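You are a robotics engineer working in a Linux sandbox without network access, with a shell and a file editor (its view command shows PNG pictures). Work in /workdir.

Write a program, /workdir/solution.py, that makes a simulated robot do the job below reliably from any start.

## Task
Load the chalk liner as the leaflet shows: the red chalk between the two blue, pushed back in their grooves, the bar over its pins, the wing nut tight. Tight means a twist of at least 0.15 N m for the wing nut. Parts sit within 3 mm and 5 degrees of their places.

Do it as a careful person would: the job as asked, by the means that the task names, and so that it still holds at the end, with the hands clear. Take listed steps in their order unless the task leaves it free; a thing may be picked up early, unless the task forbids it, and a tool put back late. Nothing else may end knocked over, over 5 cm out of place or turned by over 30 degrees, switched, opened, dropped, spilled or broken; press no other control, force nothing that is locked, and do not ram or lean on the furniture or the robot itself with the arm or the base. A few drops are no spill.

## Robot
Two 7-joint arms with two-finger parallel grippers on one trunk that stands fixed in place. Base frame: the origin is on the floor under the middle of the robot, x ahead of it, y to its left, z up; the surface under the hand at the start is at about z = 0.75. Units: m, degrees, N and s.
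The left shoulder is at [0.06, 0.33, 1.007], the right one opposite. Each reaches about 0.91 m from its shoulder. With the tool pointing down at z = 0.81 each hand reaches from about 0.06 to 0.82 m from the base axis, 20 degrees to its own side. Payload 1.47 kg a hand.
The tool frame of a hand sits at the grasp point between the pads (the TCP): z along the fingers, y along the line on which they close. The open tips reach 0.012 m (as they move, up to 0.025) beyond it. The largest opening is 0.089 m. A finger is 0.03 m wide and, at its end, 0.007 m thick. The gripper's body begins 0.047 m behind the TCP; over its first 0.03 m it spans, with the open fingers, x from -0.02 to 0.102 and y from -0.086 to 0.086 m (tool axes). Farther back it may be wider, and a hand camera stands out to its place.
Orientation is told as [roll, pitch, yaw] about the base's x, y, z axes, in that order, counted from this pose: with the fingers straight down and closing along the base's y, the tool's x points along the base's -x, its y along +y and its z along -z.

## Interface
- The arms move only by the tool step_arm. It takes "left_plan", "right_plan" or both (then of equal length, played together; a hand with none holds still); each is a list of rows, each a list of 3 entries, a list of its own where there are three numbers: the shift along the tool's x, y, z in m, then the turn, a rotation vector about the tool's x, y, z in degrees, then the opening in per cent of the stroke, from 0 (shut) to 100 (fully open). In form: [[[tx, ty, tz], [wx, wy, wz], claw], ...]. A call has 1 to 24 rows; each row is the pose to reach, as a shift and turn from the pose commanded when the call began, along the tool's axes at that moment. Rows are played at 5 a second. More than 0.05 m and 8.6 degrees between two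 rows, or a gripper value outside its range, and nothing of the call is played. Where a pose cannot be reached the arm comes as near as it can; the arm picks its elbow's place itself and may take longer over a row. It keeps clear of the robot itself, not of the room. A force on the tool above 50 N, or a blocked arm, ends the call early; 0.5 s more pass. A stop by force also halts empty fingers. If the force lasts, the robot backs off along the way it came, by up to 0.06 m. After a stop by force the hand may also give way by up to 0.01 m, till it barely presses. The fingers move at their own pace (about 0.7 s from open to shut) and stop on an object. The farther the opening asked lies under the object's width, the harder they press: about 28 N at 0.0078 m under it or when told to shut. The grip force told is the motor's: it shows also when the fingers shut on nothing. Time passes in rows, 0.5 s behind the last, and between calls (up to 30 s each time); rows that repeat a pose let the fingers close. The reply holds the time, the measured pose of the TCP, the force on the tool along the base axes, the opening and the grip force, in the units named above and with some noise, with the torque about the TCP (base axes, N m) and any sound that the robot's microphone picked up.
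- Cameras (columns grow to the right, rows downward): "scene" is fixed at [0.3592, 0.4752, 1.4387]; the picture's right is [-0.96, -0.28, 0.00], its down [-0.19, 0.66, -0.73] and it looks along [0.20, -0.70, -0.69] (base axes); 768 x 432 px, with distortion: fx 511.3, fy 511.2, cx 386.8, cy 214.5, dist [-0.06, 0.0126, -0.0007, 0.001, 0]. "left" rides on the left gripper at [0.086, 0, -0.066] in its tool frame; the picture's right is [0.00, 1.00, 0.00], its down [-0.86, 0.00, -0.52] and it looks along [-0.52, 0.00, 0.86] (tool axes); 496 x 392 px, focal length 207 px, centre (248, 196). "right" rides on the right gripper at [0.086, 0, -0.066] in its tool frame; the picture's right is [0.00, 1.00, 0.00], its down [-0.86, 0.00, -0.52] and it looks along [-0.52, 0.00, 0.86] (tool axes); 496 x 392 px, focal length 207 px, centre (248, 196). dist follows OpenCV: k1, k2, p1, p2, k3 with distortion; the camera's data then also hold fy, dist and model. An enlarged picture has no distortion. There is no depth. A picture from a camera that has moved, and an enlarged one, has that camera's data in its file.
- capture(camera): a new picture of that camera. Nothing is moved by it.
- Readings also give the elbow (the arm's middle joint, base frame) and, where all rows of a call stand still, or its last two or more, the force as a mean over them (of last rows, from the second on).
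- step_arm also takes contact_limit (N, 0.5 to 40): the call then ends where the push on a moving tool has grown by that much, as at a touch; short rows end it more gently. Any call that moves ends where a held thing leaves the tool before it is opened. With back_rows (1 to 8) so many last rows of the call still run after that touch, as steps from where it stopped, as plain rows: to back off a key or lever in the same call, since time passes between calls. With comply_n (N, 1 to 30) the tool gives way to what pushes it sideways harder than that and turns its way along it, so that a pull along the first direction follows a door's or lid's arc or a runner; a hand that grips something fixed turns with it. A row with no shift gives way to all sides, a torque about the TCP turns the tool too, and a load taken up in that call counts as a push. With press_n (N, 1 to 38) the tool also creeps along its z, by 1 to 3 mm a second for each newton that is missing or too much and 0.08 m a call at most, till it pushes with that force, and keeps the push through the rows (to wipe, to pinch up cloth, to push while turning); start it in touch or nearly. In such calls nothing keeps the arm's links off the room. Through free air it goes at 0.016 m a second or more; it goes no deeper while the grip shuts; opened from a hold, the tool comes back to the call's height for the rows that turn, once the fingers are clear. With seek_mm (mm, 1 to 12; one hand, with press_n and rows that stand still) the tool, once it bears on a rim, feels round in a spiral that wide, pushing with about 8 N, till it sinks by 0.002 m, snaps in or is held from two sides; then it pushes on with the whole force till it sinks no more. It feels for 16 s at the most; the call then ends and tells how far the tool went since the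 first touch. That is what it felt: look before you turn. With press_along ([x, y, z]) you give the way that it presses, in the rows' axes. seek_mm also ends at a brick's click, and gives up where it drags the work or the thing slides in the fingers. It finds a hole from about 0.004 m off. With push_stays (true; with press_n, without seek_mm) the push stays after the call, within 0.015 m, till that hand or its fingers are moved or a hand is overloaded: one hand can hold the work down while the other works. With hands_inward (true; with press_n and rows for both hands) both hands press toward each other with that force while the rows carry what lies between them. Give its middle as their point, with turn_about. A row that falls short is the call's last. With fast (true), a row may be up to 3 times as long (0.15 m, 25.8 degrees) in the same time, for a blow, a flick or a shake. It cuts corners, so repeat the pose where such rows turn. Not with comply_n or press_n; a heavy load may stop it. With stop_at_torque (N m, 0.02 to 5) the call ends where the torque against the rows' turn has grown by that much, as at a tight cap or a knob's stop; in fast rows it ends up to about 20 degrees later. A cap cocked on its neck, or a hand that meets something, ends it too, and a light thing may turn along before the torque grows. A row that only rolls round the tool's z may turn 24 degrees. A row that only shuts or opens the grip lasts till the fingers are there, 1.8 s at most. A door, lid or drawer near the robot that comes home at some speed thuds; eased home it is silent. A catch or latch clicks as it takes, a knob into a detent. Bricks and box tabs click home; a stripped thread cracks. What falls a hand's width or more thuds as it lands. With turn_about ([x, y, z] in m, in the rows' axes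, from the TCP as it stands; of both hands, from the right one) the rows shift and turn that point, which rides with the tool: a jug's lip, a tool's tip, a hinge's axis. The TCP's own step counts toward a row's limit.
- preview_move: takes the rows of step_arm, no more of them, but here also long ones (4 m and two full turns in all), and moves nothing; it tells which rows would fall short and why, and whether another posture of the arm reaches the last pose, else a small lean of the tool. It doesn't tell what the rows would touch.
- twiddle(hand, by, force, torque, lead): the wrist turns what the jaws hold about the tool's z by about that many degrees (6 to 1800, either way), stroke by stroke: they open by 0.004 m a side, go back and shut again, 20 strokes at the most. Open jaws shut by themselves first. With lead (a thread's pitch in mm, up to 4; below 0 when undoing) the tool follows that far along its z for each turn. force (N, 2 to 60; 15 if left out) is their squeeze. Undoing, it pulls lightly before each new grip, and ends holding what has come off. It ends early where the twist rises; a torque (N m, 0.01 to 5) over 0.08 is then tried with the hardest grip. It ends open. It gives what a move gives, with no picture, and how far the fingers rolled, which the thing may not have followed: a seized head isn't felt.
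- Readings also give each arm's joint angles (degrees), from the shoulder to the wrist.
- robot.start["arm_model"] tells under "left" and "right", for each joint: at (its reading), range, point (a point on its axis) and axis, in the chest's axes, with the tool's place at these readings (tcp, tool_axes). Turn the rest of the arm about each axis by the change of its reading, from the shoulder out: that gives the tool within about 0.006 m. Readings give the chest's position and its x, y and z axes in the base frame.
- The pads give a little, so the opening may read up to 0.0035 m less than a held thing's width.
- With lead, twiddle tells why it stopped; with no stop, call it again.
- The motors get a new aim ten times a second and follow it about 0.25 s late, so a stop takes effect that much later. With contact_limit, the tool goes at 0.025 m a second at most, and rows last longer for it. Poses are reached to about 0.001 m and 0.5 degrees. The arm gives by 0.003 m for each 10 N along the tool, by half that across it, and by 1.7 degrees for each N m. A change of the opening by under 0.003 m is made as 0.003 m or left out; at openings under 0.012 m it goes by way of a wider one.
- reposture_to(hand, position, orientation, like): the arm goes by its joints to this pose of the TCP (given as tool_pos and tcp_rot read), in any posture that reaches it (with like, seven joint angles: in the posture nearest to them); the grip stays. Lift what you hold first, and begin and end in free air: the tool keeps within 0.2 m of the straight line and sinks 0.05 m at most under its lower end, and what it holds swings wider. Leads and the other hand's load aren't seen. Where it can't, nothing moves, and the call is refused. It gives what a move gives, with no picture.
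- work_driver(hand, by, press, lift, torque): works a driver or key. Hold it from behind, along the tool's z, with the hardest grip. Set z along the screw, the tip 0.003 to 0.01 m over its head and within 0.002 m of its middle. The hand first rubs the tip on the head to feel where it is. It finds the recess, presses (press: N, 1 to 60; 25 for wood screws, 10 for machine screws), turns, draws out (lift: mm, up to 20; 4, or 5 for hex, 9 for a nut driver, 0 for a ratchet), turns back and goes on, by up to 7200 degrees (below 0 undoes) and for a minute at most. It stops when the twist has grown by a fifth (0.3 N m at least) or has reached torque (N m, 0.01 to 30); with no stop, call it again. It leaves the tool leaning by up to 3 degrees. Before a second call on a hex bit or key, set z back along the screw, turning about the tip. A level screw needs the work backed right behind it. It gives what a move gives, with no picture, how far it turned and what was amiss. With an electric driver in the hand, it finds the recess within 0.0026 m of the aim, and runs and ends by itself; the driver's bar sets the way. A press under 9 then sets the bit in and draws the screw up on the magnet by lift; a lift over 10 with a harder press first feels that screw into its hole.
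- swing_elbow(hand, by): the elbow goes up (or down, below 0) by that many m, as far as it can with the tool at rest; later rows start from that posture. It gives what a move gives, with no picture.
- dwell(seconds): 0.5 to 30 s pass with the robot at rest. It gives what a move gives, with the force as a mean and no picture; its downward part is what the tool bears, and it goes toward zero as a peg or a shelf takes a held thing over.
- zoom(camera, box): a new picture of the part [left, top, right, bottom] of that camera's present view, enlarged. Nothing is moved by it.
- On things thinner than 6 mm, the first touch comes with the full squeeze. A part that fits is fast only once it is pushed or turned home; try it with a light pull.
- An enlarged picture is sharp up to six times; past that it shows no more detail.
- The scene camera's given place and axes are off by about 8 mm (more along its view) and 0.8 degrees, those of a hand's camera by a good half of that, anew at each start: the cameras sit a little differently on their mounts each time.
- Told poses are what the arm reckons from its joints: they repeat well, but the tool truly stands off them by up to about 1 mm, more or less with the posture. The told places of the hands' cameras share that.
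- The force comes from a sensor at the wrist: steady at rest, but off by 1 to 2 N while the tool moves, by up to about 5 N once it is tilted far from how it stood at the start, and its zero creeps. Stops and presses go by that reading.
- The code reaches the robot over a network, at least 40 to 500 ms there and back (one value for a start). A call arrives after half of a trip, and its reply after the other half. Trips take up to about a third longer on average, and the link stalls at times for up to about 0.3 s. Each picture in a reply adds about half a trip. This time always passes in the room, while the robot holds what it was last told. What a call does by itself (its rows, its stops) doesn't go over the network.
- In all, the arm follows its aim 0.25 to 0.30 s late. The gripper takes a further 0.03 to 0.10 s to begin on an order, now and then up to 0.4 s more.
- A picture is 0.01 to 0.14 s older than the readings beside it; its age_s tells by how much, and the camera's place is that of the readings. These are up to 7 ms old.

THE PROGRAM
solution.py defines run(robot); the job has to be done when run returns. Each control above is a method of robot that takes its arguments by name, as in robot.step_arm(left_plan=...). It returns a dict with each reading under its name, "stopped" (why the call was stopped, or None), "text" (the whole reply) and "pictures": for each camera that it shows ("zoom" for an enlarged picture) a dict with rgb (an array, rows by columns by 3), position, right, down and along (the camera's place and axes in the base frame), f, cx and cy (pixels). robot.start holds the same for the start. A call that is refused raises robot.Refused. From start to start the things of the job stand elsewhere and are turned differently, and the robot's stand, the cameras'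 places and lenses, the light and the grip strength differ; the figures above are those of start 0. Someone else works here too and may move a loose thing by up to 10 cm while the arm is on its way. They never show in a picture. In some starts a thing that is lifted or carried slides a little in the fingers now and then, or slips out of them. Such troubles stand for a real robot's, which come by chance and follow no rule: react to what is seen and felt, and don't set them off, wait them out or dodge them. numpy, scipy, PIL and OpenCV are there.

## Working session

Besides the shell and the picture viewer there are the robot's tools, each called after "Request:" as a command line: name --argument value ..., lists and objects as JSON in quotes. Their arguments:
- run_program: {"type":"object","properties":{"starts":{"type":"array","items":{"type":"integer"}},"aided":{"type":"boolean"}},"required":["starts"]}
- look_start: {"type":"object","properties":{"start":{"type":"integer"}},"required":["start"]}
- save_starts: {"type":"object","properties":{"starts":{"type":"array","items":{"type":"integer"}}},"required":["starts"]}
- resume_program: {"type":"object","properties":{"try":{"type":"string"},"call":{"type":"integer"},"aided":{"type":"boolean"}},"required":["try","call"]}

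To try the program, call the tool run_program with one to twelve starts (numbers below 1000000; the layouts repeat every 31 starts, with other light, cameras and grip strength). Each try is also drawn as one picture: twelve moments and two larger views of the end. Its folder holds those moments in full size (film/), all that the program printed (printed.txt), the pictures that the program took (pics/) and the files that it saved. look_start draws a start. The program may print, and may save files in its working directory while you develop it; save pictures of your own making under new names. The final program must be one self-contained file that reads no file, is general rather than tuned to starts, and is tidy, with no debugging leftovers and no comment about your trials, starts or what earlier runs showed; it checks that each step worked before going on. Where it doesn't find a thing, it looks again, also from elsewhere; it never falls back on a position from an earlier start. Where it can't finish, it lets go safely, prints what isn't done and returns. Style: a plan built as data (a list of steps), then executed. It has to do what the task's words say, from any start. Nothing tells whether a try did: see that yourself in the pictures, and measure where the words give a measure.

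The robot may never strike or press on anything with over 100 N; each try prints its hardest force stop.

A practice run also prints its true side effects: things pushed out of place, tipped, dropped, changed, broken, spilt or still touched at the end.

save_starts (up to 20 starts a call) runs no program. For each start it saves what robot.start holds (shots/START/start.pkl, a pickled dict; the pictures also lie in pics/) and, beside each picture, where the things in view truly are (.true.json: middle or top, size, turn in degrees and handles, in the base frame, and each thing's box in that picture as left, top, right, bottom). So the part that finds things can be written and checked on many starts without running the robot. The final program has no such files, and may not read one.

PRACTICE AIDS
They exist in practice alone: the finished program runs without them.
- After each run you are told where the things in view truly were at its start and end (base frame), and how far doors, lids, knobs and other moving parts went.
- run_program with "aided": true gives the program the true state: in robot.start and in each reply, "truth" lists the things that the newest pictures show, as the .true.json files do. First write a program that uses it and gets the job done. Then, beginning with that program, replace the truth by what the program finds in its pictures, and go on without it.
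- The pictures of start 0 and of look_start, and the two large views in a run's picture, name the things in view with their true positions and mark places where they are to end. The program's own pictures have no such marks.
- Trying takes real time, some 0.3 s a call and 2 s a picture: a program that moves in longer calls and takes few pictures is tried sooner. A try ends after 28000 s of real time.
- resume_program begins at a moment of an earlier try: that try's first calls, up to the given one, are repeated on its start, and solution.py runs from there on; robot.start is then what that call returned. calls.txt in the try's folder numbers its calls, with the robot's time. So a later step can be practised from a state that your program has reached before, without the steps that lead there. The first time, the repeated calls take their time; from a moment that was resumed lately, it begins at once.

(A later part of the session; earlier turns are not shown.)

```bash
cd /workdir && cat dev/src/f_handle.py dev/src/z_plan.py dev/hooks.py
```

```text
# ------------------------------------------------------------------- picking up, putting down

# tool: the pose in which the part is taken; held: the part's pose in the tool's frame after that.
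Grip = namedtuple("Grip", "cost tool held hold opening")
HOVER = 30 * MM
NUT_LEAN = 22       # a nut let go at this angle from upright falls onto its foot


def grips(part, pose, holds):
    """Ways to take the part as it lies, the best first; whether they are free is not yet known."""
    found = []
    for hold, side in product(holds, (1, -1)):
        point, line = apply(pose, hold.point), side * pose[:3, :3] @ hold.line
        if abs(line[2]) > 0.48:
            continue
        across = unit(np.cross(line, -Z))
        square = frame(axes=np.c_[across, line, np.cross(across, line)])
        for tilt, lean in product((0, 6, -6, 12, -12, 24, -24, 36, -36, -48, -60), hold.leans):
            axes = square @ turn(x=lean) @ turn(y=tilt)
            squared = frame(point, rot(swing(line, axes[:3, 1]))) @ frame(-point) @ pose
            for aside, (rank, depth) in product(hold.asides, enumerate(hold.depths)):
                tool = frame(point) @ axes @ shift(-aside * MM, 0, depth * MM - tip_reach(hold.width))
                held = part.tidy(inv(tool) @ squared, -Z)
                cost = (hold.cost + abs(tilt) / 12 + abs(lean) / 7 + 0.4 * rank + 0.03 * abs(aside)
                        + 0.4 * (abs(aside) > 11) + (apply(held, part.shape.middle)[0] < -15 * MM))
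                found.append(Grip(cost, tool, held, hold, hold.width + 10 * MM))
    return sorted(found, key=lambda grip: grip.cost)


def able_hands(cell, *tools):
    """The hands that can come down to all of these poses, the one that is at work first."""
    return [hand for hand in sorted(cell.hands, key=lambda hand: hand in cell.parked)
            if all(hand.can(tool) and hand.can(raised(tool, HOVER)) for tool in tools)]


def plan(cell, part, pose, goals, suits=None):
    """The best (hand, grip, goal) that takes the part from this pose to one of the goals, or None."""
    for grip in filter(suits, grips(part, pose, part.holds)):
        if able_hands(cell, grip.tool) and free(cell, part, grip, grip.tool):
            for hand, goal in product(able_hands(cell, grip.tool), goals):
                tool = goal @ inv(grip.held)
                if hand.can(tool) and hand.can(raised(tool, HOVER)) and free(cell, part, grip, tool):
                    return hand, grip, goal
    return None


def free(cell, part, grip, tool, margin=0.7 * MM):
    """Whether the fingers have room to come down at this pose, and to shut."""
    return cell.room(tool, grip.hold.width, part) > margin and all(
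        cell.room(raised(tool, height), grip.opening, part) > margin + height / 8 for height in (0, 8 * MM, HOVER))


def lay_bys(cell, part, rests):
    """Poses in which the part could be put down on the free table in front of the board."""
    poses = []
    for y, yaw, rest in product((0.06, -0.03, 0.15), range(0, 360, 30), rests):
        pose = cell.board @ shift(-0.16, y) @ turn(z=yaw) @ rest @ frame(-part.shape.middle)
        pose = raised(pose, cell.board[2, 3] - BOARD_THICKNESS - part.bottom(pose))
        if all(gap(part.shape, pose, *thing) > 12 * MM for thing in cell.things(part)):
            poses.append(pose)
    return poses


def ledges(cell):
    """Poses in which the nut lies on the board's front edge, its lower wing sticking out over it.

    The pads end short of the fingertips, so only there can they get behind that wing's tip.
    """
    nut, poses = cell.nut, []
    for y, side, same in product((0.07, 0.135, -0.15), (90, -90), nut.symmetries):
        pose = cell.board @ shift(BOARD.low[0] + 11.5 * MM, y) @ turn(y=-16) @ turn(x=side) @ same
        pose = raised(pose, cell.board[2, 3] - nut.bottom(pose))
        if all(gap(NUT, pose, *thing) > 12 * MM for thing in cell.things(nut)[1:]):
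            poses.append(pose)
    return poses


def straddle(cell, part, hand, grip):
    """Lowers the open fingers round the part, looking once more from above it and once down there.

    Gives the part's pose in the tool's frame as it will be when they are shut.
    """
    def look():
        before = apply(part.pose, grip.hold.point)
        if not cell.still_there(part, hand.close_up(around(part.shape, part.pose, 10 * MM))):
            raise Setback(f"the {part.name} is no longer where it was")
        if abs(part.pose[2, :3] @ grip.hold.line - planned[2, :3] @ grip.hold.line) > 0.2:
            raise Setback(f"the {part.name} has rolled")
        return apply(part.pose, grip.hold.point) - before

    hand.asked, planned = grip.opening, part.pose
    cell.travel(hand, raised(grip.tool, HOVER))
    moved, point = look(), apply(part.pose, grip.hold.point)
    tool = frame(point) @ turn(z=rotvec(part.pose @ inv(planned))[2]) @ frame(moved - point) @ grip.tool
    if not free(cell, part, grip, tool, -0.5 * MM):
        raise Setback(f"there is no room beside the {part.name}")
    hand.go(raised(tool, 14 * MM), 0.7 * MM)
    if hand.feel(tool, 3) and hand.place[2] > tool[2, 3] + 1.5 * MM:
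        raise Setback(f"the fingers met something on their way to the {part.name}")
    moved = look()
    if norm(moved) > 3.5 * MM:
        raise Setback(f"the {part.name} has moved")
    return frame((moved + tool[:3, 3] - hand.place) @ tool[:3, :3] * (1, 0, 1)) @ grip.held


def shut(hand, part, grip, least):
    """Shuts the fingers, which have to stop between the least width and the planned one."""
    hand.jaws(grip.hold.width - grip.hold.squeeze)
    if not hand.holding or not least < hand.opening < grip.hold.width + 1.5 * MM:
        hand.jaws(grip.opening)
        raise Setback(f"the fingers did not shut on the {part.name}")


def lift(cell, load):
    cell.load = load
    if load.hand.feel(raised(load.hand.pose, 15 * MM), 6, step=4 * MM):
        raise Setback(f"the {load.part.name} does not come up")


def pick(cell, part, hand, grip):
    held = straddle(cell, part, hand, grip)
    shut(hand, part, grip, grip.hold.width - 4 * MM)
    lift(cell, Load(hand, part, held, grip))
    check_load(cell)


def check_load(cell, view=None):
    """Makes sure that the part is still in the fingers, and measures how it sits there."""
    hand, part, held, grip = cell.load
    others = cell.things(part)[1:]
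    if not hand.holding:
        raise Setback(f"the {part.name} has left the fingers")
    view = view or hand.close_up(around(part.shape, hand.pose @ held, 8 * MM))
    found = max((fit([view], part.shape, view.tool @ held, slack, others, part.colour, view.tool[:3, :3],
                     grip.hold.point) for slack in grip.hold.shifts), key=lambda one: one.score)
    if found.score < 0.33:
        raise Setback(f"the {part.name} sits oddly in the fingers")
    cell.load = cell.load._replace(held=part.tidy(inv(view.tool) @ found.pose, -Z))
    part.pose = hand.pose @ cell.load.held


def let_go(cell):
    """Opens the fingers and takes the hand up off the part."""
    hand, part, held, grip = cell.load
    cell.load = None
    part.pose = part.rests(part.tidy(hand.pose @ held), partial(cell.level, part))[0]
    hand.jaws(grip.opening)
    hand.move(raised(hand.pose, HOVER), 10 * MM)


def set_down(cell):
    """Lowers what is carried till it touches what is under it, and lets go."""
    hand, part, held, _ = cell.load
    above_table = part.bottom(hand.pose @ held) - cell.board[2, 3] + BOARD_THICKNESS
    hand.feel(raised(hand.pose, -above_table - 3 * MM), 2.5, step=2.5 * MM)
    let_go(cell)


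def put_down(cell, goal):
    """Takes what is carried to a pose on the table or the board."""
    hand, part = cell.load[:2]
    cell.travel(hand, raised(goal, 22 * MM) @ inv(cell.load.held))
    check_load(cell)
    tool = goal @ inv(cell.load.held)
    if not hand.can(tool) or cell.room(tool, hand.opening, part) < -MM:
        tool = frame(goal[:3, 3] - part.pose[:3, 3]) @ hand.pose
    hand.move(raised(tool, 10 * MM), 5 * MM)
    set_down(cell)


def carry_to_table(cell):
    """Takes what is held over a free spot of the table, turning it as little as it can."""
    hand, part, held, _ = cell.load
    hand.move(raised(hand.pose, HOVER), 10 * MM)
    spots = lay_bys(cell, part, [frame(axes=(hand.pose @ held)[:3, :3])])
    tools = [tool for tool in (raised(spot, HOVER) @ inv(held) for spot in spots)
             if hand.can(tool) and cell.room(raised(tool, 3 * MM - HOVER), hand.opening, part) > 0]
    if tools:
        cell.travel(hand, min(tools, key=lambda tool: hand.off(tool)[1]))


def scoop(cell, part):
    """Takes a part that offers no proper hold to the table, between jaws from any side that has room."""
    holds, middle = [], part.feet.mean(axis=0)
    for yaw in range(0, 180, 10):
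        line = rot(Z * yaw)[:, 0] @ part.pose[:3, :3]
        along = (part.shape.points - middle) @ line
        width = np.ptp(along)
        if width < 70 * MM:
            holds.append(Hold(middle + line * (along.max() - width / 2), line, width, width, (5.2, 3.5),
                              width / (20 * MM), leans=(0,)))
    for grip in grips(part, part.pose, holds):
        if able_hands(cell, grip.tool) and free(cell, part, grip, grip.tool):
            hand = able_hands(cell, grip.tool)[0]
            held = straddle(cell, part, hand, grip)
            shut(hand, part, grip, 2 * MM)
            lift(cell, Load(hand, part, held, grip))
            carry_to_table(cell)
            set_down(cell)
            return
    raise Setback(f"the {part.name} lies where no hand can take it")


def set_aside(cell, part, seats=(), suits=None):
    """Moves the part to the table, to where it can be taken for one of the seats.

    A nut that lies on its side is stood up there, if need be by way of the board's edge.
    """
    if part is cell.nut and part.pose[2, 2] < 0.7:
        standing = lay_bys(cell, part, [turn(x=lean) for lean in (NUT_LEAN, -NUT_LEAN)])
        move = plan(cell, part, part.pose, standing, tips_only) or plan(cell, part, part.pose, ledges(cell))
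    else:
        handy = (pose for pose in lay_bys(cell, part, [np.eye(4)])
                 if not seats or plan(cell, part, pose, seats, suits))
        move = plan(cell, part, part.pose, list(islice(handy, 16)))
    if move:
        pick(cell, part, *move[:2])
        put_down(cell, move[2])
    else:
        scoop(cell, part)


def fetch(cell, part, seats, suits):
    """Takes the part with a grip that suits one of its seats on the holder, and gives that seat."""
    for _ in range(8):
        cell.locate(part)
        goals = [cell.holder.pose @ seat for seat in seats]
        move = plan(cell, part, part.pose, goals, suits)
        if move:
            pick(cell, part, *move[:2])
            return inv(cell.holder.pose) @ move[2]
        set_aside(cell, part, goals, suits)
    raise Setback(f"the {part.name} could not be taken so as to fit")


def tips_only(grip):
    return grip.hold is Nut.tips


# ------------------------------------------------------------------------------- the plan

# After a setback the plan goes on from the step named by resume; steps that are done only look.
Step = namedtuple("Step", "name action arguments setbacks resume")
READY = "the holder found and clear"

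PLAN = [
    Step("the board found", find_board, (), 1, None),
    Step("the left hand calibrated", prepare, ("left",), 2, None),
    Step("the right hand calibrated", prepare, ("right",), 2, None),
    Step(READY, ready_holder, (), 5, None),
    Step("a blue chalk back in the far groove", seat_chalk, (2,), 8, READY),
    Step("the red chalk back in the middle groove", seat_chalk, (1,), 8, READY),
    Step("a blue chalk back in the near groove", seat_chalk, (0,), 8, READY),
    Step("the bar over its pins", seat_bar, (), 10, READY),
    Step("the chalks still right back", check_chalks, (), 3, READY),
    Step("the wing nut on its thread", start_nut, (), 12, READY),
    Step("the wing nut run down", run_nut_down, (), 5, READY),
    Step("the chalks right back before they are clamped", check_chalks, (), 3, READY),
    Step("the wing nut tight", tighten, (), 4, READY),
    Step("every part seen in its place", check_all, (), 2, READY),
    Step("the hands clear", hands_clear, (), 2, None),
]


def attempt(action, *arguments):
    """Carries out an action; tells whether it went through."""
    try:
        action(*arguments)
    except Setback as setback:
        print("  setback:", setback)
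        return False
    return True


def run(robot):
    cell, names = Cell(robot), [step.name for step in PLAN]
    setbacks, number = Counter(), 0
    while number < len(PLAN):
        step = PLAN[number]
        if attempt(step.action, cell, *step.arguments):
            print("done:", step.name)
            number += 1
            continue
        setbacks[step.name] += 1
        attempt(make_safe, cell)
        if setbacks[step.name] > step.setbacks:
            attempt(hands_clear, cell)
            print("NOT DONE:", "; ".join(names[number:]))
            return
        number = names.index(step.resume or step.name)


# ======== development hooks ========
import pickle, time, traceback
LOG=[]; NOW=[0.0]; TRUTH=[None]; CELL=[None]
def _p6(p): return ' '.join('%.1f'%v for v in np.r_[p[:3,3]*1000,rotvec(p)])
def say(*a): print('[%6.1f]'%NOW[0],*a,flush=True)
_read=Hand.read
def read(self,reply):
    _read(self,reply); NOW[0]=reply.get('time',NOW[0])
    for l in reply.get('text','').split('\n'):
        if l.startswith(self.side+' hand') and ('reach' in l or 'short' in l): say('SHORT',l[:200],self.joints)
        if l.startswith('sound') or 'microphone' in l: say('SOUND',l[:200])
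    if self.stopped: say('STOP',self.side,self.stopped[:110],'at',(self.place*1000).round(1),'F',self.force,'M',self.moment)
Hand.read=read
_view=Hand._view
def view_(self,pic):
    v=_view(self,pic); v.n=len(LOG)
    c=CELL[0]
    LOG.append(dict(t=NOW[0],side=self.side,mount=self.mount,w=self.opening,pic={**{k:pic[k] for k in pic if k!='rgb'},'jpg':cv2.imencode('.jpg',pic['rgb'],[1,96])[1]},fits=[],
        board=c.board,parts=[p.pose for p in c.parts]))
    return v
Hand._view=view_
_cinit=Cell.__init__
def cinit(self,robot): _cinit(self,robot); CELL[0]=self
Cell.__init__=cinit
_NAMES={id(HOLDER):'HOLDER',id(CHALK):'CHALK',id(BAR):'BAR',id(NUT):'NUT',id(MAT):'MAT'}
_fit=fit
def fit(views,shape,pose,slack,*a,**k):
    f=_fit(views,shape,pose,slack,*a,**k)
    if len(views)==1 and hasattr(views[0],'n'): LOG[views[0].n]['fits'].append((_NAMES[id(shape)],pose,tuple(slack),f.pose,f.score,f.count))
    return f
_st=Cell.still_there
def st(self,part,view,*a):
    old=part.pose; n0=len(LOG[view.n]['fits']); r=_st(self,part,view,*a); fs=max(LOG[view.n]['fits'][n0:],key=lambda f:f[4])
    say('  see',part.name,'#%d'%view.n,r,'score %.2f n %d'%fs[4:6],'moved',((part.pose-old)[:3,3]*1000).round(1),'at',_p6(part.pose)); return r
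Cell.still_there=st
_cf=Cell.confirm
def cf(self,part):
    r=_cf(self,part); say('  confirm',part.name,'#%d'%(len(LOG)-1),r,'best %.2f'%max([f[4] for f in LOG[-1]['fits']] or [0]),_p6(part.pose)); return r
Cell.confirm=cf
_cl=check_load
def check_load(cell,view=None):
    _cl(cell,view); say('  held #%d'%(len(LOG)-1),_p6(cell.load.held),'score',['%.2f'%f[4] for f in LOG[-1]['fits'][-2:]],'w %.1f'%(cell.load.hand.opening*1000))
_pick=straddle
def straddle(cell,part,hand,grip):
    say('pick',part.name,hand.side,'cost %.2f'%grip.cost,'w %.1f'%(grip.hold.width*1000),'tool',(grip.tool[:3,3]*1000).round(1),'z',grip.tool[:3,2].round(2),'x',grip.tool[:3,0].round(2),'held',_p6(grip.held)); return _pick(cell,part,hand,grip)
_pd=put_down
def put_down(cell,goal):
    t=goal@inv(cell.load.held); say('put_down',_p6(goal),'tool z',t[:3,2].round(2),'x',t[:3,0].round(2),'wrist_at %.0f'%cell.load.hand.wrist_at(t)); _pd(cell,goal)
_dr=scoop
def scoop(cell,part): say('scoop',part.name); _dr(cell,part)
_oh=on_holder
def on_holder(cell,part,seat):
    r=_oh(cell,part,seat)
    if norm(r[0])<0.03: say('  on_holder',part.name,(r[0]*1000).round(2),'%.1f'%r[1])
    return r
_lo=lower
def lower(*a):
    r=_lo(*a); say('  lower ended %.1f above'%(r*1000)); return r
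_pb=push_back
def push_back(cell,chalk,seat,short): say('push_back',chalk.name,short); _pb(cell,chalk,seat,short)
_spin=Hand.spin
def spin(self,angle,*a,**k):
    w,z=self.wrist,self.place.copy(); r=_spin(self,angle,*a,**k)
    say('  spin %.0f'%angle,{n:v for n,v in k.items() if n!='turn_about'},'wrist %.0f -> %.0f'%(w,self.wrist),'moved',((self.place-z)*1000).round(2),'z %.1f'%(self.place[2]*1000),'F',self.force,'M',self.moment,'w %.1f'%(self.opening*1000)); return r
Hand.spin=spin
_rp=Hand.reposture
def rp(self,goal): q=self.joints; _rp(self,goal); say('  reposture',self.side,q,'->',self.joints)
Hand.reposture=rp
_os=on_stud
def on_stud(cell,hand):
    r=_os(cell,hand); fs=LOG[-1]['fits'][-1]; say('  on_stud #%d'%(len(LOG)-1),r,'score %.2f n %d'%fs[4:6],_p6(inv(cell.holder.pose@NUT_SEAT)@fs[3]),'h %.2f'%(inv(cell.holder.pose@NUT_SEAT)@cell.nut.pose*1000)[2,3],'holder',_p6(cell.holder.pose)); return r
_hv=head_view
def head_view(cell,hand):
    old=cell.holder.pose; v=_hv(cell,hand); fs=LOG[-1]['fits'][-1]
    say('  see holder #%d'%v.n,'score %.2f n %d'%fs[4:6],'moved',((cell.holder.pose-old)[:3,3]*1000).round(1),'at',_p6(cell.holder.pose)); return v
_play=Hand.play
def play(self,rows,**k):
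    r=_play(self,rows,**k)
    if CELL[0].load and CELL[0].load.part is CELL[0].nut and norm(rows[-1][0])<0.002 and norm(rows[-1][1])<0.01: say('    play',(rows[-1][0]*1000).round(2),'z %.1f'%(self.place[2]*1000),'F',self.force)
    return r
Hand.play=play
_ease=Hand.ease
def ease(self): _ease(self); say('    ease z %.1f'%(self.place[2]*1000),'F',self.force,'M',self.moment)
Hand.ease=ease
_at=attempt
def attempt(action,*a):
    say('==',action.__name__,a[1:]); return _at(action,*a)
_run=run
def run(robot):
    np.set_printoptions(suppress=True,linewidth=200)
    try: _run(robot)
    except Exception: traceback.print_exc(); print(traceback.format_exc())
    finally: pickle.dump(LOG,open('log.pkl','wb'))
```

```bash
cd /workdir && cat dev/src/g_steps.py
```

```text
# ------------------------------------------------------------------------------ the steps

def find_board(cell):
    """The board's rough pose, from the first pictures or else from pictures taken for it."""
    pictures = cell.robot.start["pictures"]
    views = [View(pictures["scene"])] + [View(pictures[hand.side], None, hand.opening) for hand in cell.hands]
    found = find_mat(views, TABLE_ABOUT + BOARD_THICKNESS + MAT_TOP)
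    for hand in cell.hands:
        if found.score < 0.25:
            hand.go(tool_pose((0.5, -0.15 * hand.sense, 1.05), -90 * hand.sense), 10 * MM)
            views.append(hand.picture())
            cell.parked.discard(hand)
            cell.park(hand)
            found = find_mat(views, TABLE_ABOUT + BOARD_THICKNESS + MAT_TOP)
    if found.score < 0.25:
        raise Setback("the board with its green mat is nowhere to be seen")
    cell.board = found.pose


def prepare(cell, side):
    """Calibrates a hand: its camera on the mat's edges, its height by a touch on the table."""
    hand = getattr(cell, side)
    hand.mount, hand.asked = np.eye(4), STROKE
    over = cell.board[:3, 3] + (-0.03, 0, 0.17)
    first = tool_pose(over, azimuth(over - hand.shoulder) - 40 * hand.sense)
    cell.travel(hand, hand.drawn_in(first), 10 * MM)
    views = []
    for quarter in range(4):
        if quarter:
            hand.spin(90 * hand.sense)
        hand.rest(2)
        views.append(hand.picture())
    rough = find_mat(views, cell.board[2, 3] + MAT_TOP)
    if rough.score < 0.25:
        raise Setback("the mat is not under the hand")
    cell.board, hand.asked = rough.pose, 0

    spot = apply(cell.board, (-0.15, 0, 0))
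    spot[2] = TABLE_ABOUT + tip_reach(0)
    touch = tool_pose(spot, azimuth(spot - hand.shoulder) + 90 * hand.sense)
    cell.travel(hand, raised(touch, 0.03))
    touched = hand.feel(raised(touch, -0.03), 2.5)
    top = hand.place[2] - tip_reach(0) + BOARD_THICKNESS
    hand.go(raised(hand.pose, 0.05), 10 * MM)
    if not touched:
        raise Setback("the table was not felt")

    hand.mount, cell.board, miss = calibrate(views, raised(cell.board, top - cell.board[2, 3]))
    if miss > 0.5:
        raise Setback("the pictures of the mat do not agree")
    for part in cell.parts:
        if part.pose is None:
            found = cell.candidates(part, views)
            part.pose = found[0].pose if found and found[0].score > 0.4 else None


def on_holder(cell, part, seat):
    """How the part lies off its seat: its shift along the holder's axes, and its angle."""
    if part.pose is None:
        return np.full(3, np.inf), np.inf
    poses = [part.tidy(inv(cell.holder.pose) @ part.pose) @ symmetry for symmetry in part.symmetries]
    return poses[0][:3, 3] - seat[:3, 3], min(norm(rotvec(inv(seat) @ pose)) for pose in poses)


def head_view(cell, hand):
    """A close picture of the holder's head and what is on it; brings the holder's pose up to date."""
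    holder = cell.holder
    view = hand.close_up(apply(holder.pose, box((-58, 58), (-108, 30), (5, 32)) * MM))
    for angle in (0, -9, 9, -18, 18):
        found = cell.fit(holder, [view], holder.pose @ NUT_SEAT @ turn(z=angle) @ inv(NUT_SEAT), RESTING)
        if found.score > GOOD_FIT:
            cell.update(holder, found.pose)
            return view
    raise Setback("the holder is no longer where it was")


def aim(cell, pose):
    """Brings what is carried to a pose in the holder's frame, correcting by what the camera sees."""
    hand = cell.load.hand
    for _ in range(3):
        check_load(cell, head_view(cell, hand))
        tool = cell.holder.pose @ pose @ inv(cell.load.held)
        distance, angle = hand.off(tool)
        if distance > 0.4 * MM or angle > 0.7:
            hand.go(tool, 0.5 * MM, step=5 * MM)
        if distance < 2 * MM and angle < 2:
            return


def lower(cell, pose, force, step):
    """Lowers what is carried to a pose in the holder's frame; tells how far above it that ended."""
    hand = cell.load.hand
    tool = cell.holder.pose @ pose @ inv(cell.load.held)
    hand.feel(raised(hand.pose, tool[2, 3] - hand.place[2]), force, step)
    return hand.place[2] - tool[2, 3]


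def seen_at(cell, part, seat):
    """Whether a fresh look shows the part near its seat; brings its pose up to date."""
    if norm(on_holder(cell, part, seat)[0]) > 30 * MM:
        return False
    hand = cell.look_at(apply(cell.holder.pose, (0, -45 * MM, HOLDER_TOP)), LOOKING_HEIGHT)
    return cell.still_there(part, head_view(cell, hand))


def ready_holder(cell):
    """Finds the holder, takes off it what has fallen onto it, and sees that it is within reach."""
    cell.locate(cell.holder)
    for part, placed in ((cell.nut, nut_is_on), (cell.bar, bar_is_on)):
        for _ in range(3):
            if part.pose is None or gap(part.shape, part.pose, HOLDER, cell.holder.pose) > 3 * MM or placed(cell):
                break
            cell.locate(part)
            if gap(part.shape, part.pose, HOLDER, cell.holder.pose) <= 3 * MM and not placed(cell):
                set_aside(cell, part)
    draw_holder_in(cell)


def draw_holder_in(cell):
    """Slides the holder nearer by its handle if it lies where no hand could turn the nut."""
    def spare(pose):
        return max(hand.spare_reach(tool_pose(apply(pose, (0, STUD_Y, 0.085)), 0)) for hand in cell.hands)

    holder, goal = cell.holder, cell.holder.pose
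    if spare(goal) > 12 * MM:
        return
    while spare(goal) < 22 * MM:
        goal = frame(-5 * MM * X) @ goal
    move = plan(cell, holder, holder.pose, [goal])
    if not move:
        raise Setback("the holder lies out of reach")
    hand, grip, _ = move
    held = straddle(cell, holder, hand, grip)
    shut(hand, holder, grip, grip.hold.width - 6 * MM)
    hand.feel(frame(goal[:3, 3] - holder.pose[:3, 3]) @ hand.pose, 10)
    cell.update(holder, hand.pose @ held)
    hand.jaws(grip.opening)
    hand.go(raised(hand.pose, HOVER), 5 * MM, step=10 * MM)
    cell.locate(holder)


def push_back(cell, chalk, seat, short):
    """Pushes a chalk along its groove with the side of the shut fingers."""
    seat = cell.holder.pose @ seat
    for hand, yaw in product(cell.hands, (180, 0)):
        home = seat @ shift(-CHALK_HALF - FINGER_HALF + MM, 0, tip_reach(0) - 4 * MM) @ turn(z=yaw) @ DOWN
        start = frame(-seat[:3, 0] * (short + 6 * MM)) @ home
        if hand.can(raised(start, HOVER)) and hand.can(home):
            hand.asked = 0
            cell.travel(hand, raised(start, HOVER))
            if not hand.feel(start, 3):
                hand.feel(home, 8, step=2 * MM)
                chalk.pose = seat
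                hand.go(start)
            hand.go(raised(start, HOVER), 5 * MM)
            return
    raise Setback(f"no hand reaches the end of the {chalk.name}")


def chalk_is_in(cell, groove):
    """Whether the chalk lies right back in its groove; one that lies short of that is pushed back."""
    chalk, seat = cell.chalks[groove], CHALK_SEATS[groove]
    for _ in range(3):
        if not seen_at(cell, chalk, seat):
            return False
        (aside, along, up), angle = on_holder(cell, chalk, seat)
        if abs(aside) > 2 * MM or abs(up) > 2 * MM or angle > 3.5 or along > 1.5 * MM:
            return False
        if along > -1.3 * MM:
            return True
        push_back(cell, chalk, seat, -along)
    return False


def seat_chalk(cell, groove):
    """Lays a chalk in its groove a little short of the end, and slides it back."""
    chalk = cell.chalks[groove]
    if chalk_is_in(cell, groove):
        return
    if chalk.pose is None or norm(on_holder(cell, chalk, CHALK_SEATS[groove])[0]) < 30 * MM:
        cell.locate(chalk)
        if chalk_is_in(cell, groove):
            return
    if norm(on_holder(cell, cell.bar, BAR_SEAT)[0]) < 10 * MM:
        if nut_is_on(cell):
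            raise Setback(f"the {chalk.name} is out of its groove under the screwed-on bar")
        cell.locate(cell.bar)
        set_aside(cell, cell.bar)
    seat = fetch(cell, chalk, [CHALK_SEATS[groove] @ end for end in chalk.symmetries], lambda grip: grip.cost < 3)
    hand, short = cell.load.hand, shift(y=-5 * MM) @ seat
    cell.travel(hand, cell.holder.pose @ raised(short, 22 * MM) @ inv(cell.load.held))
    aim(cell, raised(short, 9 * MM))
    if lower(cell, raised(short, 0.6 * MM), 2.5, 2 * MM) > 2 * MM:
        raise Setback(f"the {chalk.name} does not go into its groove")
    check_load(cell, head_view(cell, hand))
    along = on_holder(cell, chalk, seat)[0][1]
    hand.feel(frame(cell.holder.pose[:3, 1] * (0.8 * MM - along)) @ hand.pose, 5, step=1.5 * MM)
    let_go(cell)
    if not chalk_is_in(cell, groove):
        raise Setback(f"the {chalk.name} does not lie in its groove")


def bar_is_on(cell):
    if not seen_at(cell, cell.bar, BAR_SEAT):
        return False
    off, angle = on_holder(cell, cell.bar, BAR_SEAT)
    return norm(off[:2]) < 2 * MM and abs(off[2]) < 1.8 * MM and angle < 3


def seat_bar(cell):
    """Lowers the bar over the stud and the pins, its wide side to the chalks, and lets it down."""
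    if bar_is_on(cell):
        return
    fetch(cell, cell.bar, [raised(BAR_SEAT, 4 * MM)], lambda grip: grip.cost < 1.5)
    over = raised(BAR_SEAT, STUD_TOP + 4 * MM + BAR_HALF[2] - BAR_SEAT[2, 3])
    hand = cell.load.hand
    cell.travel(hand, cell.holder.pose @ raised(over, 8 * MM) @ inv(cell.load.held))
    for _ in range(4):
        aim(cell, over)
        if lower(cell, raised(BAR_SEAT, -MM), 3, 2 * MM) < 7 * MM:
            break
        hand.go(cell.holder.pose @ over @ inv(cell.load.held), step=5 * MM)
    else:
        raise Setback("the bar does not go over its pins")
    let_go(cell)
    cell.bar.pose = cell.holder.pose @ BAR_SEAT
    if not bar_is_on(cell):
        raise Setback("the bar does not lie flat over its pins")


def check_chalks(cell):
    for groove, chalk in enumerate(cell.chalks):
        if not chalk_is_in(cell, groove):
            raise Setback(f"the {chalk.name} is not back in its groove")


# ---- the wing nut

WRIST_RANGE = 150               # strokes keep the wrist within so many degrees of its middle
WINGS_FREE = 50 * MM            # the opening at which the fingers pass round the wings
# For each kind of stroke: the push that keeps the loose holder from turning along (N), and the
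# twist that ends it (N m).  Tightening goes to twice the twist that is asked for.
RUNNING, TIGHTENING = (12, 0.12), (28, 0.30)


def nut_height(cell):
    return on_holder(cell, cell.nut, NUT_SEAT)[0][2]


def nut_is_on(cell):
    """Whether a fresh look shows the nut upright on the stud."""
    if norm(on_holder(cell, cell.nut, NUT_SEAT)[0]) > 20 * MM:
        return False
    return on_stud(cell, cell.look_at(cell.nut.place, LOOKING_HEIGHT))


def on_stud(cell, hand):
    """Whether the hand's camera shows the nut on the stud; brings its height and turn up to date."""
    def on_axis(height, pose):
        seat = cell.holder.pose @ raised(NUT_SEAT, height)
        return seat @ turn(z=azimuth(pose[:3, 0]) - azimuth(seat[:3, 0]))

    head_view(cell, hand)
    highest = STUD_TOP - NUT_SEAT[2, 3]
    guess = on_axis(np.clip(nut_height(cell), 0, highest), cell.nut.pose)
    view = hand.close_up(around(NUT, guess, 8 * MM))
    found = fit([view], NUT, guess, (1.2, 1.2, 2, 1.5, 1.5, 20), cell.things(cell.nut)[1:], brass)
    # One picture tells the distance least well: slide the fit along the line of sight onto the stud.
    ray = unit(apply(found.pose, NUT.middle) - view.eye)
    place = found.pose[:3, 3] + ray * ((guess - found.pose)[:2, 3] @ ray[:2]) / (ray[:2] @ ray[:2] + 0.08)
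    off = apply(inv(cell.holder.pose @ NUT_SEAT), place)
    if found.score < 0.4 or norm(off[:2]) > 2 * MM or off[2] > highest + 1.5 * MM or found.pose[2, 2] < 0.99:
        return False
    cell.nut.pose = on_axis(off[2], found.pose)
    return True


def start_nut(cell):
    """Sets the nut on the stud; where the thread does not take, it tries a little to either side."""
    if nut_is_on(cell):
        return
    fetch(cell, cell.nut, [NUT_START @ turn(z=yaw) for yaw in range(0, 360, 30)], square_pinch)
    hand = cell.load.hand
    start = min((NUT_START @ turn(z=yaw) for yaw in range(0, 360, 5)),
                key=lambda seat: abs(hand.wrist_at(cell.holder.pose @ seat @ inv(cell.load.held)) + 120))
    cell.travel(hand, cell.holder.pose @ raised(start, 12 * MM) @ inv(cell.load.held))
    for aside in (0, 1.3, -1.3, 2.6, -2.6):
        aim(cell, start @ shift(aside * MM, 0, 4 * MM))
        if thread_takes(cell, start):
            break
        hand.move(raised(hand.pose, 5 * MM))
    else:
        raise Setback("the nut does not take the thread")
    cell.nut.pose, cell.load = hand.pose @ cell.load.held, None
    hand.jaws(WINGS_FREE)
    if not on_stud(cell, hand):
        raise Setback("the nut has not stayed on the stud")


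def square_pinch(grip):
    return grip.hold is Nut.pinch and grip.held[2, 2] < -0.999 and abs(grip.held[0, 3]) < MM


def thread_takes(cell, start):
    """Lowers the nut onto the stud, turns it a little and tries it with a light pull."""
    def inch(way):
        hand.play([(Z * way, np.zeros(3))] * 4)

    hand = cell.load.hand
    hand.rest()
    free_air = hand.force[2]
    if lower(cell, raised(start, -6 * MM), 2, 1.5 * MM) < MM:
        return False
    hand.spin(50, 10, press_n=4, stop_at_torque=RUNNING[1], turn_about=cell.load.held[:3, 3].tolist())
    seated = hand.place[2]
    for _ in range(12):
        inch(-MM)
        if hand.force[2] < free_air - 0.5:
            inch(MM)
            return True
        if hand.place[2] > seated + 2 * MM:
            break
    return False


def take_wings(cell):
    """Shuts the fingers on the wings of the nut on the stud, the wrist ready for a stroke."""
    def pinch(hand):
        place = apply(cell.nut.pose, Nut.pinch.point) + (tip_reach(0) - 2.8 * MM) * Z
        return min((tool_pose(place, azimuth(cell.nut.pose[:3, 0]) + half) for half in (0, 180)),
                   key=lambda tool: abs(hand.wrist_at(tool) + WRIST_RANGE - 95))

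    def check(hand):
        if not on_stud(cell, hand):
            raise Setback("the nut is not on the stud")

    hand = max(cell.hands, key=lambda hand: min(hand.spare_reach(pinch(hand)), 20 * MM)
               + 12 * MM * (hand not in cell.parked))
    hand.asked = WINGS_FREE
    if hand.off(pinch(hand))[0] > 6 * MM:
        cell.travel(hand, raised(pinch(hand), HOVER))
        check(hand)
        hand.feel(pinch(hand), 3)
    else:
        hand.go(pinch(hand))
    check(hand)
    tool = pinch(hand)
    if hand.off(tool)[0] > 0.4 * MM or hand.off(tool)[1] > 1.5:
        hand.go(tool, 0.6 * MM, step=4 * MM)
    hand.jaws(0)
    if not hand.holding or hand.opening > 4.5 * MM:
        hand.jaws(WINGS_FREE)
        raise Setback("the fingers did not shut on the wings")
    return hand


def stroke(cell, press, twist):
    """Turns the nut clockwise by half a turn at most; gives the angle and whether the twist ended it."""
    hand = take_wings(cell)
    held, start = inv(hand.pose) @ cell.nut.pose, hand.wrist
    hand.rest(5, press_n=press)
    stopped = hand.spin(min(180, WRIST_RANGE - hand.wrist), press_n=press, stop_at_torque=twist)
    hand.ease()
    cell.nut.pose = hand.pose @ held
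    hand.jaws(WINGS_FREE)
    return hand.wrist - start, "torque" in (stopped or "")


def run_nut_down(cell):
    """Screws the nut on lightly till it stands just above the bar."""
    for _ in range(30):
        if nut_height(cell) < 1.6 * MM or stroke(cell, *RUNNING)[1]:
            return
    raise Setback("the nut does not run down the stud")


def tighten(cell):
    """Turns the nut till the twist is reached, and makes sure that it is reached again at once."""
    reached = False
    for _ in range(20):
        angle, twisted = stroke(cell, *TIGHTENING)
        if reached and twisted and angle < 25:
            return
        reached = twisted
    raise Setback("the nut does not come tight")


def check_all(cell):
    """The last look: every part in its place."""
    check_chalks(cell)
    if not bar_is_on(cell):
        raise Setback("the bar does not lie flat over its pins")
    if not nut_is_on(cell) or nut_height(cell) > 2 * MM:
        raise Setback("the nut is not down on the bar")


def hands_clear(cell):
    for hand in cell.hands:
        cell.park(hand)


def make_safe(cell):
    """After a setback: sets down what is still held, frees the hands and looks for what fell."""
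    load = cell.load
    if load and load.hand.holding:
        try:
            if load.part is not cell.nut or norm(on_holder(cell, cell.nut, NUT_START)[0]) > 10 * MM:
                carry_to_table(cell)
        finally:
            set_down(cell)
        return
    cell.load = None
    for hand in cell.hands:
        if hand.place[2] < TABLE_ABOUT + 0.1:
            hand.move(raised(hand.pose, HOVER), 10 * MM)
    if load:
        cell.locate(load.part)
```

```bash
cd /workdir && cat dev/src/c_view.py; cat dev/show.py dev/x_head.py dev/xb.sh dev/x_base.py
```

```text
# -------------------------------------------------------------------------------- pictures

class View:
    """A picture with its camera; for a hand camera also the tool's pose and the fingers."""

    def __init__(self, picture, mount=None, opening=None):
        self.rgb = np.asarray(picture["rgb"], np.float32)
        u, _, v = np.linalg.svd(np.c_[picture["right"], picture["down"], picture["along"]])
        self.told = frame(picture["position"], u @ v)
        self.pose = self.told if mount is None else self.told @ mount
        self.f, self.centre = picture["f"], np.array([picture["cx"], picture["cy"]]) - 0.5
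        self.tool = self.told @ inv(CAMERA)
        self.fingers = [] if opening is None else [(fingers_at(opening), self.tool)]

    @property
    def eye(self):
        return self.pose[:3, 3]

    def project(self, points):
        seen = apply(inv(self.pose), points)
        return seen[..., :2] / seen[..., 2:].clip(min=1e-3) * self.f + self.centre

    def on_level(self, pixels, height):
        """Where the rays through these pixels meet a level plane."""
        rays = np.c_[(np.atleast_2d(pixels) - self.centre) / self.f, np.ones(len(np.atleast_2d(pixels)))]
        rays = rays @ self.pose[:3, :3].T
        return self.eye + rays * ((height - self.eye[2]) / rays[:, 2:].clip(max=-1e-3))

    def inside(self, pixels, margin=1.0):
        return ((pixels >= margin) & (pixels <= np.array(self.rgb.shape[1::-1]) - 1 - margin)).all(axis=-1)

    def sees(self, points, others=()):
        """Which points are in the picture, and behind neither the fingers nor the other things."""
        seen = self.inside(self.project(points))
        for shape, pose in [*self.fingers, *others]:
            back = inv(pose)
            seen &= ~shape.hides(apply(back, self.eye), apply(back, points))
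        return seen

    def sample(self, image, pixels):
        pixels = np.asarray(pixels, np.float32)
        return cv2.remap(image, pixels[..., 0], pixels[..., 1], cv2.INTER_LINEAR,
                         borderMode=cv2.BORDER_REPLICATE)

    def from_above(self, image, corner, counts, pitch, height):
        """The image laid flat on a level plane (rows along x), and where it is known."""
        x, y = np.meshgrid(*(corner[k] + np.arange(counts[k]) * pitch for k in (0, 1)), indexing="ij")
        pixels = self.project(np.stack([x, y, np.full_like(x, height)], axis=-1))
        clear = np.ones(self.rgb.shape[:2], np.float32)
        for shape, pose in self.fingers:
            for corners in shape.corners:
                outline = self.project(apply(pose, corners)).clip(-5000, 5000).astype(np.int32)
                cv2.fillConvexPoly(clear, cv2.convexHull(outline), 0)
        return self.sample(image, pixels), self.inside(pixels) & (self.sample(clear, pixels) > 0.99)


def ramp(value, low, high):
    return np.clip((value - low) / (high - low), 0, 1).astype(np.float32)


def tint(rgb, one, other):
    """By how much one colour channel exceeds another, whatever the brightness."""
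    return (rgb[..., one] - rgb[..., other]) / (rgb[..., one] + rgb[..., other] + 20)


def green(rgb):
    return ramp(tint(rgb, 1, 0), 0.0, 0.06) * ramp(tint(rgb, 1, 2), -0.06, -0.02)


def red(rgb):
    return ramp(tint(rgb, 0, 1), 0.20, 0.30) * ramp(tint(rgb, 1, 2), 0.22, 0.14) * ramp(rgb[..., 0], 50, 80)


def blue(rgb):
    return ramp(tint(rgb, 2, 0), 0.12, 0.24) * ramp(tint(rgb, 2, 1), 0.04, 0.10)


def brass(rgb):
    return ramp(tint(rgb, 1, 2), 0.26, 0.36) * ramp(tint(rgb, 0, 1), 0.26, 0.20)


# -------------------------------------------------------------------- fitting shapes' edges

Fit = namedtuple("Fit", "pose score count")
Edges = namedtuple("Edges", "points pixels normals slope scale offsets weights")
CONTRAST = np.array([[0.33, 0.33, 0.33], [1.0, -1.0, 0.0], [0.5, 0.5, -1.0]], np.float32).T
PEAKS = 4


def find_edges(view, shape, pose, reach, others=(), colour=None):
    """Looks across each of the shape's visible edge points for edges in the picture.

    Gives up to PEAKS offsets (m) with weights for each point, and slope: how far the point moves
    across its edge for a shift in space.  With colour, an outline has to have that colour inside.
    """
    index, outline = shape.edges_seen(apply(inv(pose), view.eye))
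    points = apply(pose, shape.at[index])
    seen = view.sees(points, others)
    index, outline, points = index[seen], outline[seen], points[seen]
    if not len(index):
        return None
    pixels = view.project(points)
    scale = norm(points - view.eye, axis=1) / view.f
    tangents = unit(view.project(points + 1e-4 * shape.along[index] @ pose[:3, :3].T) - pixels)
    normals = tangents[:, ::-1] * (1, -1)
    slope = np.stack([((view.project(points + 1e-5 * axis) - pixels) * normals).sum(axis=1)
                      for axis in np.eye(3)], axis=1) * scale[:, None] / 1e-5
    outward = (shape.one[index] + shape.other[index]) @ pose[:3, :3].T
    sign = np.where((slope * outward).sum(axis=1) < 0, -1.0, 1.0)[:, None]
    normals, slope = normals * sign, slope * sign

    span = int(np.clip(reach / np.median(scale), 2, 70)) + 4
    steps = np.arange(-span, span + 0.25, 0.5)
    lines = pixels[:, None] + normals[:, None] * steps[:, None]
    profile = np.mean([view.sample(view.rgb, lines + side * tangents[:, None]) for side in (-1, 0, 1)], axis=0)
    plain = profile * colour(profile)[..., None] if colour in (red, blue) else profile
    change = 2 * norm(gaussian_filter1d(plain, 1.8, axis=1, order=1) @ CONTRAST, axis=2)
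    strength = change / (gaussian_filter1d(profile.mean(axis=2), 4, axis=1) + 20)
    strength = strength ** 2 / (strength ** 2 + 0.04 ** 2)
    if colour is not None:
        within = gaussian_filter1d(colour(profile), 1.5, axis=1)
        drop = (np.roll(within, 5, axis=1) - np.roll(within, -5, axis=1)).clip(0, 1)
        strength *= np.where(outline[:, None], 0.3 + 0.7 * drop, 1.0)
    before, after = np.roll(change, 1, axis=1), np.roll(change, -1, axis=1)
    strength *= (change > before) & (change >= after) & (np.abs(steps) < span - 2) & view.inside(lines, 2)
    exact = steps + 0.25 * (before - after) / (before + after - 2 * change).clip(max=-1e-6)
    best = np.argsort(-strength * (1 - 0.3 * np.abs(steps) / span), axis=1)[:, :PEAKS]
    return Edges(points, pixels, normals, slope, scale,
                 np.take_along_axis(exact, best, 1) * scale[:, None], np.take_along_axis(strength, best, 1))


def agreement(edges, moved, width):
    """How well each peak matches its edge point after that has moved across by so much."""
    width = np.maximum(width, 0.8 * edges.scale)[:, None]
    return edges.weights * np.exp(-0.5 * ((moved[..., None] - edges.offsets) / width) ** 2)


def fit(views, shape, pose, slack, others=(), colour=None, axes=np.eye(3), pivot=None, rounds=4):
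    """Moves a shape till its edges lie on those in the pictures.

    slack holds how far off it may be: three shifts (mm) along and three turns about the axes.
    """
    slack = np.asarray(slack, float) * np.repeat([MM, np.pi / 180], 3)
    pivot = shape.middle if pivot is None else pivot
    random, total = np.random.default_rng(0), np.zeros(6)
    score, count = 0.0, 0
    for stage in range(rounds):
        centre, spread = apply(pose, pivot), 0.3 ** stage
        radius = norm(shape.at - pivot, axis=1).max()
        reach = spread * (norm(slack[:3]) + 0.7 * radius * slack[3:].max()) + 0.7 * MM
        found = [find_edges(view, shape, pose, reach, others, colour) for view in views]
        found = [edges for edges in found if edges]
        if not found:
            return Fit(pose, 0.0, 0)
        edges = Edges(*(np.concatenate(field) for field in zip(*found)))
        effect = np.c_[edges.slope @ axes, np.cross(edges.points - centre, edges.slope) @ axes] * slack
        width = max(0.12 * reach, 0.15 * MM)
        some = Edges(*(field[::1 + len(effect) // 300] for field in edges))
        trials = np.r_[np.zeros((1, 6)), random.uniform(-spread, spread, (500, 6))]
        merit = agreement(some, trials @ effect[::1 + len(effect) // 300].T, 1.5 * width).max(axis=2).sum(axis=1)
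        results = [settle(edges, effect, trial, total, width) for trial in trials[np.argsort(-merit)[:4]]]
        score, step = max(results, key=lambda result: result[0])
        total, count = total + step, len(effect)
        step = step * slack
        pose = frame(centre + axes @ step[:3], rot(np.degrees(axes @ step[3:]))) @ frame(-centre) @ pose
    return Fit(pose, score, count)


def settle(edges, effect, step, total, width):
    """Reweighted least squares from one guess; gives the mean agreement and the step."""
    for narrowing in (1.5, 1.2, 1, 1, 0.8, 0.7, 0.6, 0.6):
        match = agreement(edges, effect @ step, width * narrowing)
        best = match.argmax(axis=1)[:, None]
        weight = np.take_along_axis(match, best, 1) / np.maximum(width, edges.scale)[:, None] ** 2
        target = np.take_along_axis(edges.offsets, best, 1)[:, 0]
        step = np.linalg.solve(effect.T @ (effect * weight) + 4 * np.eye(6),
                               (effect * weight).T @ target - 4 * total)
    return float(agreement(edges, effect @ step, max(width, 0.25 * MM)).max(axis=1).mean()), step


def edge_directions(image, known):
    """Two layers: how clear an edge each pixel is, times cosine and sine of twice its direction."""
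    image = cv2.GaussianBlur(image, (0, 0), 0.7)
    channels = (image @ CONTRAST) / (image.mean(axis=2, keepdims=True) + 20)
    down, across = (cv2.Sobel(channels, cv2.CV_32F, *order) / 8 for order in ((0, 1), (1, 0)))
    whole = (down ** 2 + across ** 2).sum(axis=2) + 0.02 ** 2
    known = cv2.erode(known.astype(np.uint8), np.ones((5, 5), np.uint8))
    return [(layer.sum(axis=2) / whole * known).astype(np.float32)
            for layer in (across ** 2 - down ** 2, -2 * down * across)]


def best_matches(layers, draw, yaws, corner, pitch, count):
    """Slides a turned pattern over top-down layers; gives the best (score, x, y, yaw) apart."""
    best = np.full(layers[0].shape, -np.inf, np.float32)
    best_yaw = np.zeros_like(best)
    for yaw in yaws:
        score = sum(cv2.filter2D(layer, -1, pattern, borderType=cv2.BORDER_CONSTANT)
                    for layer, pattern in zip(layers, draw(yaw)))
        best_yaw[score > best] = yaw
        best = np.maximum(best, score)
    matches = []
    for _ in range(count):
        i, j = np.unravel_index(best.argmax(), best.shape)
        matches.append((float(best[i, j]), corner[0] + i * pitch, corner[1] + j * pitch, float(best_yaw[i, j])))
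        cv2.circle(best, (int(j), int(i)), int(0.008 / pitch), -1e6, -1)
    return matches


def find_mat(views, height):
    """The green mat's pose, roughly: the best green rectangle of its size within reach."""
    corner, pitch, counts = (0.2, -0.6), 4 * MM, (200, 300)
    laid = [view.from_above(green(view.rgb), corner, counts, pitch, height) for view in views]
    layer = sum((2 * image - 1) * known for image, known in laid) / np.maximum(sum(known * 1.0 for _, known in laid), 1)
    grid = np.stack(np.meshgrid(*[np.arange(-42, 43) * pitch] * 2, indexing="ij"), axis=-1)

    def draw(yaw):
        out = (np.abs(grid @ rot(Z * yaw)[:2, :2]) - MAT_HALF).max(axis=-1)
        inner, outer = (out < 0) & (out > -0.016), (out > 0) & (out < 0.016)
        return [(inner / inner.sum() - outer / outer.sum()).astype(np.float32) / 2]

    score, x, y, yaw = best_matches([layer.astype(np.float32)], draw, range(-60, 61, 4), corner, pitch, 1)[0]
    return Fit(shift(x, y, height - MAT_TOP) @ turn(z=yaw), score, 0)


def calibrate(views, board):
    """The camera's true mounting and the board's pose, from several views of the mat's edges.

    The board's height is taken as known.  Also gives the edges' median miss in pixels.
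    """
    def unpack(v):
        return (frame(v[:3] * MM, rot(v[3:6] / 10)),
                frame(board[:3, 3] + np.r_[v[6:8], 0] * MM, rot(Z * v[8] / 10) @ board[:3, :3]))

    def misses(v):
        mount, pose = unpack(v)
        rows = []
        for view, (points, pixels, normals) in zip(views, marks):
            view.pose = view.told @ mount
            rows.append(((view.project(apply(pose, points)) - pixels) * normals).sum(axis=1))
        return np.concatenate(rows + [v[:6] * 0.05])

    marks = []
    for view in views:
        own = fit([view], MAT, board, (20, 20, 12, 1.5, 1.5, 5), colour=green)
        edges = find_edges(view, MAT, own.pose, 1 * MM, colour=green)
        if edges is None or own.score < 0.25:
            marks.append((np.zeros((0, 3)), np.zeros((0, 2)), np.zeros((0, 2))))
            continue
        good = (edges.weights[:, 0] > 0.6) & (np.abs(edges.offsets[:, 0]) < 1.5 * edges.scale)
        pixels = edges.pixels + edges.normals * (edges.offsets[:, :1] / edges.scale[:, None])
        marks.append((apply(inv(own.pose), edges.points[good]), pixels[good], edges.normals[good]))
    if sum(len(points) > 30 for points, _, _ in marks) < 3:
        raise Setback("the mat is not seen well enough to calibrate the camera")
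    result = least_squares(misses, np.zeros(9), loss="soft_l1", f_scale=0.5)
    return (*unpack(result.x), float(np.median(np.abs(misses(result.x)))))
# show.py RUN cols scale n n n ... : logged pictures with the best fit of each shape drawn in
import sys; sys.path.insert(0,'/workdir/dev')
from lib import *
SH=dict(HOLDER=HOLDER,CHALK=CHALK,BAR=BAR,NUT=NUT,MAT=MAT,STUD=None)
def load(run): return pickle.load(open(f'/workdir/runs/{run}/log.pkl','rb'))
def getview(e):
    pic=dict(e['pic']); pic['rgb']=cv2.imdecode(pic['jpg'],1); return View(pic,e['mount'],e['w'])
if __name__=='__main__':
    L=load(sys.argv[1]); ims=[]
    for a in sys.argv[4:]:
        raw=a.endswith('r'); n=int(a.rstrip('r')); e=L[n]; best={}
        for f in e['fits']:
            key=f[0] if f[0]!='CHALK' else ('CHALK',tuple((f[1][:2,3]*50).round()))
            if key not in best or f[4]>best[key][4]: best[key]=f
        items=[] if raw else [(SH[f[0]],f[3]) for f in best.values()]
        ims.append(overlay(getview(e),items,float(sys.argv[3]),f"#{n} t{e['t']:.0f} {e['side']} "+' '.join('%s %.2f'%(f[0][:3],f[4]) for f in best.values())))
    mont(ims,int(sys.argv[2]),'/workdir/pics/a.png')

def restore(robot,run):
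    s=pickle.load(open(f'/workdir/runs/{run}/state.pkl','rb')); now=dict(robot.start)
    class R:
        start={**s['start'],**{k:v for k,v in now.items() if k!='pictures'}}
        def __getattr__(self,n): return getattr(robot,n)
    cell=Cell(R()); cell.board=s['board']
    for h,m in zip(cell.hands,s['mounts']): h.mount=m
    for p,q in zip(cell.parts,s['parts']): p.pose=q
    cell.parked={h for h in cell.hands if h.side in s['parked']}
    return cell
def snap(cell,hand,part,tag='',m=12*MM):
    v=hand.close_up(around(part.shape,part.pose,m))
    f=fit([v],part.shape,part.pose,(4,4,4,15,15,15),(),part.colour)
    say('snap #%d'%v.n,tag,'%.2f'%f.score,_p6(f.pose),'up',f.pose[2,:3].round(2),'w %.1f'%(hand.opening*1000),'sq',hand.squeeze,'F',hand.force,'z %.1f'%(hand.place[2]*1000)); return f
def refit(cell,hand,part,tag=''):
    f=snap(cell,hand,part,tag); part.pose=cell.nut.put(f.pose,partial(cell.level,part)); return f
#!/bin/bash
cd /workdir; cat dev/src/*.py dev/hooks.py dev/x_head.py $1 > solution.py; python3 -c "import solution"

def _run(robot):
    cell=Cell(robot); find_board(cell); prepare(cell,'right'); prepare(cell,'left'); cell.locate(cell.holder); cell.locate(cell.nut)
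    h=cell.left; h.rest(1)
    pickle.dump(dict(board=cell.board,mounts=[h.mount for h in cell.hands],parts=[p.pose for p in cell.parts],start=robot.start,parked=[h.side for h in cell.parked]),open('state.pkl','wb'))
```

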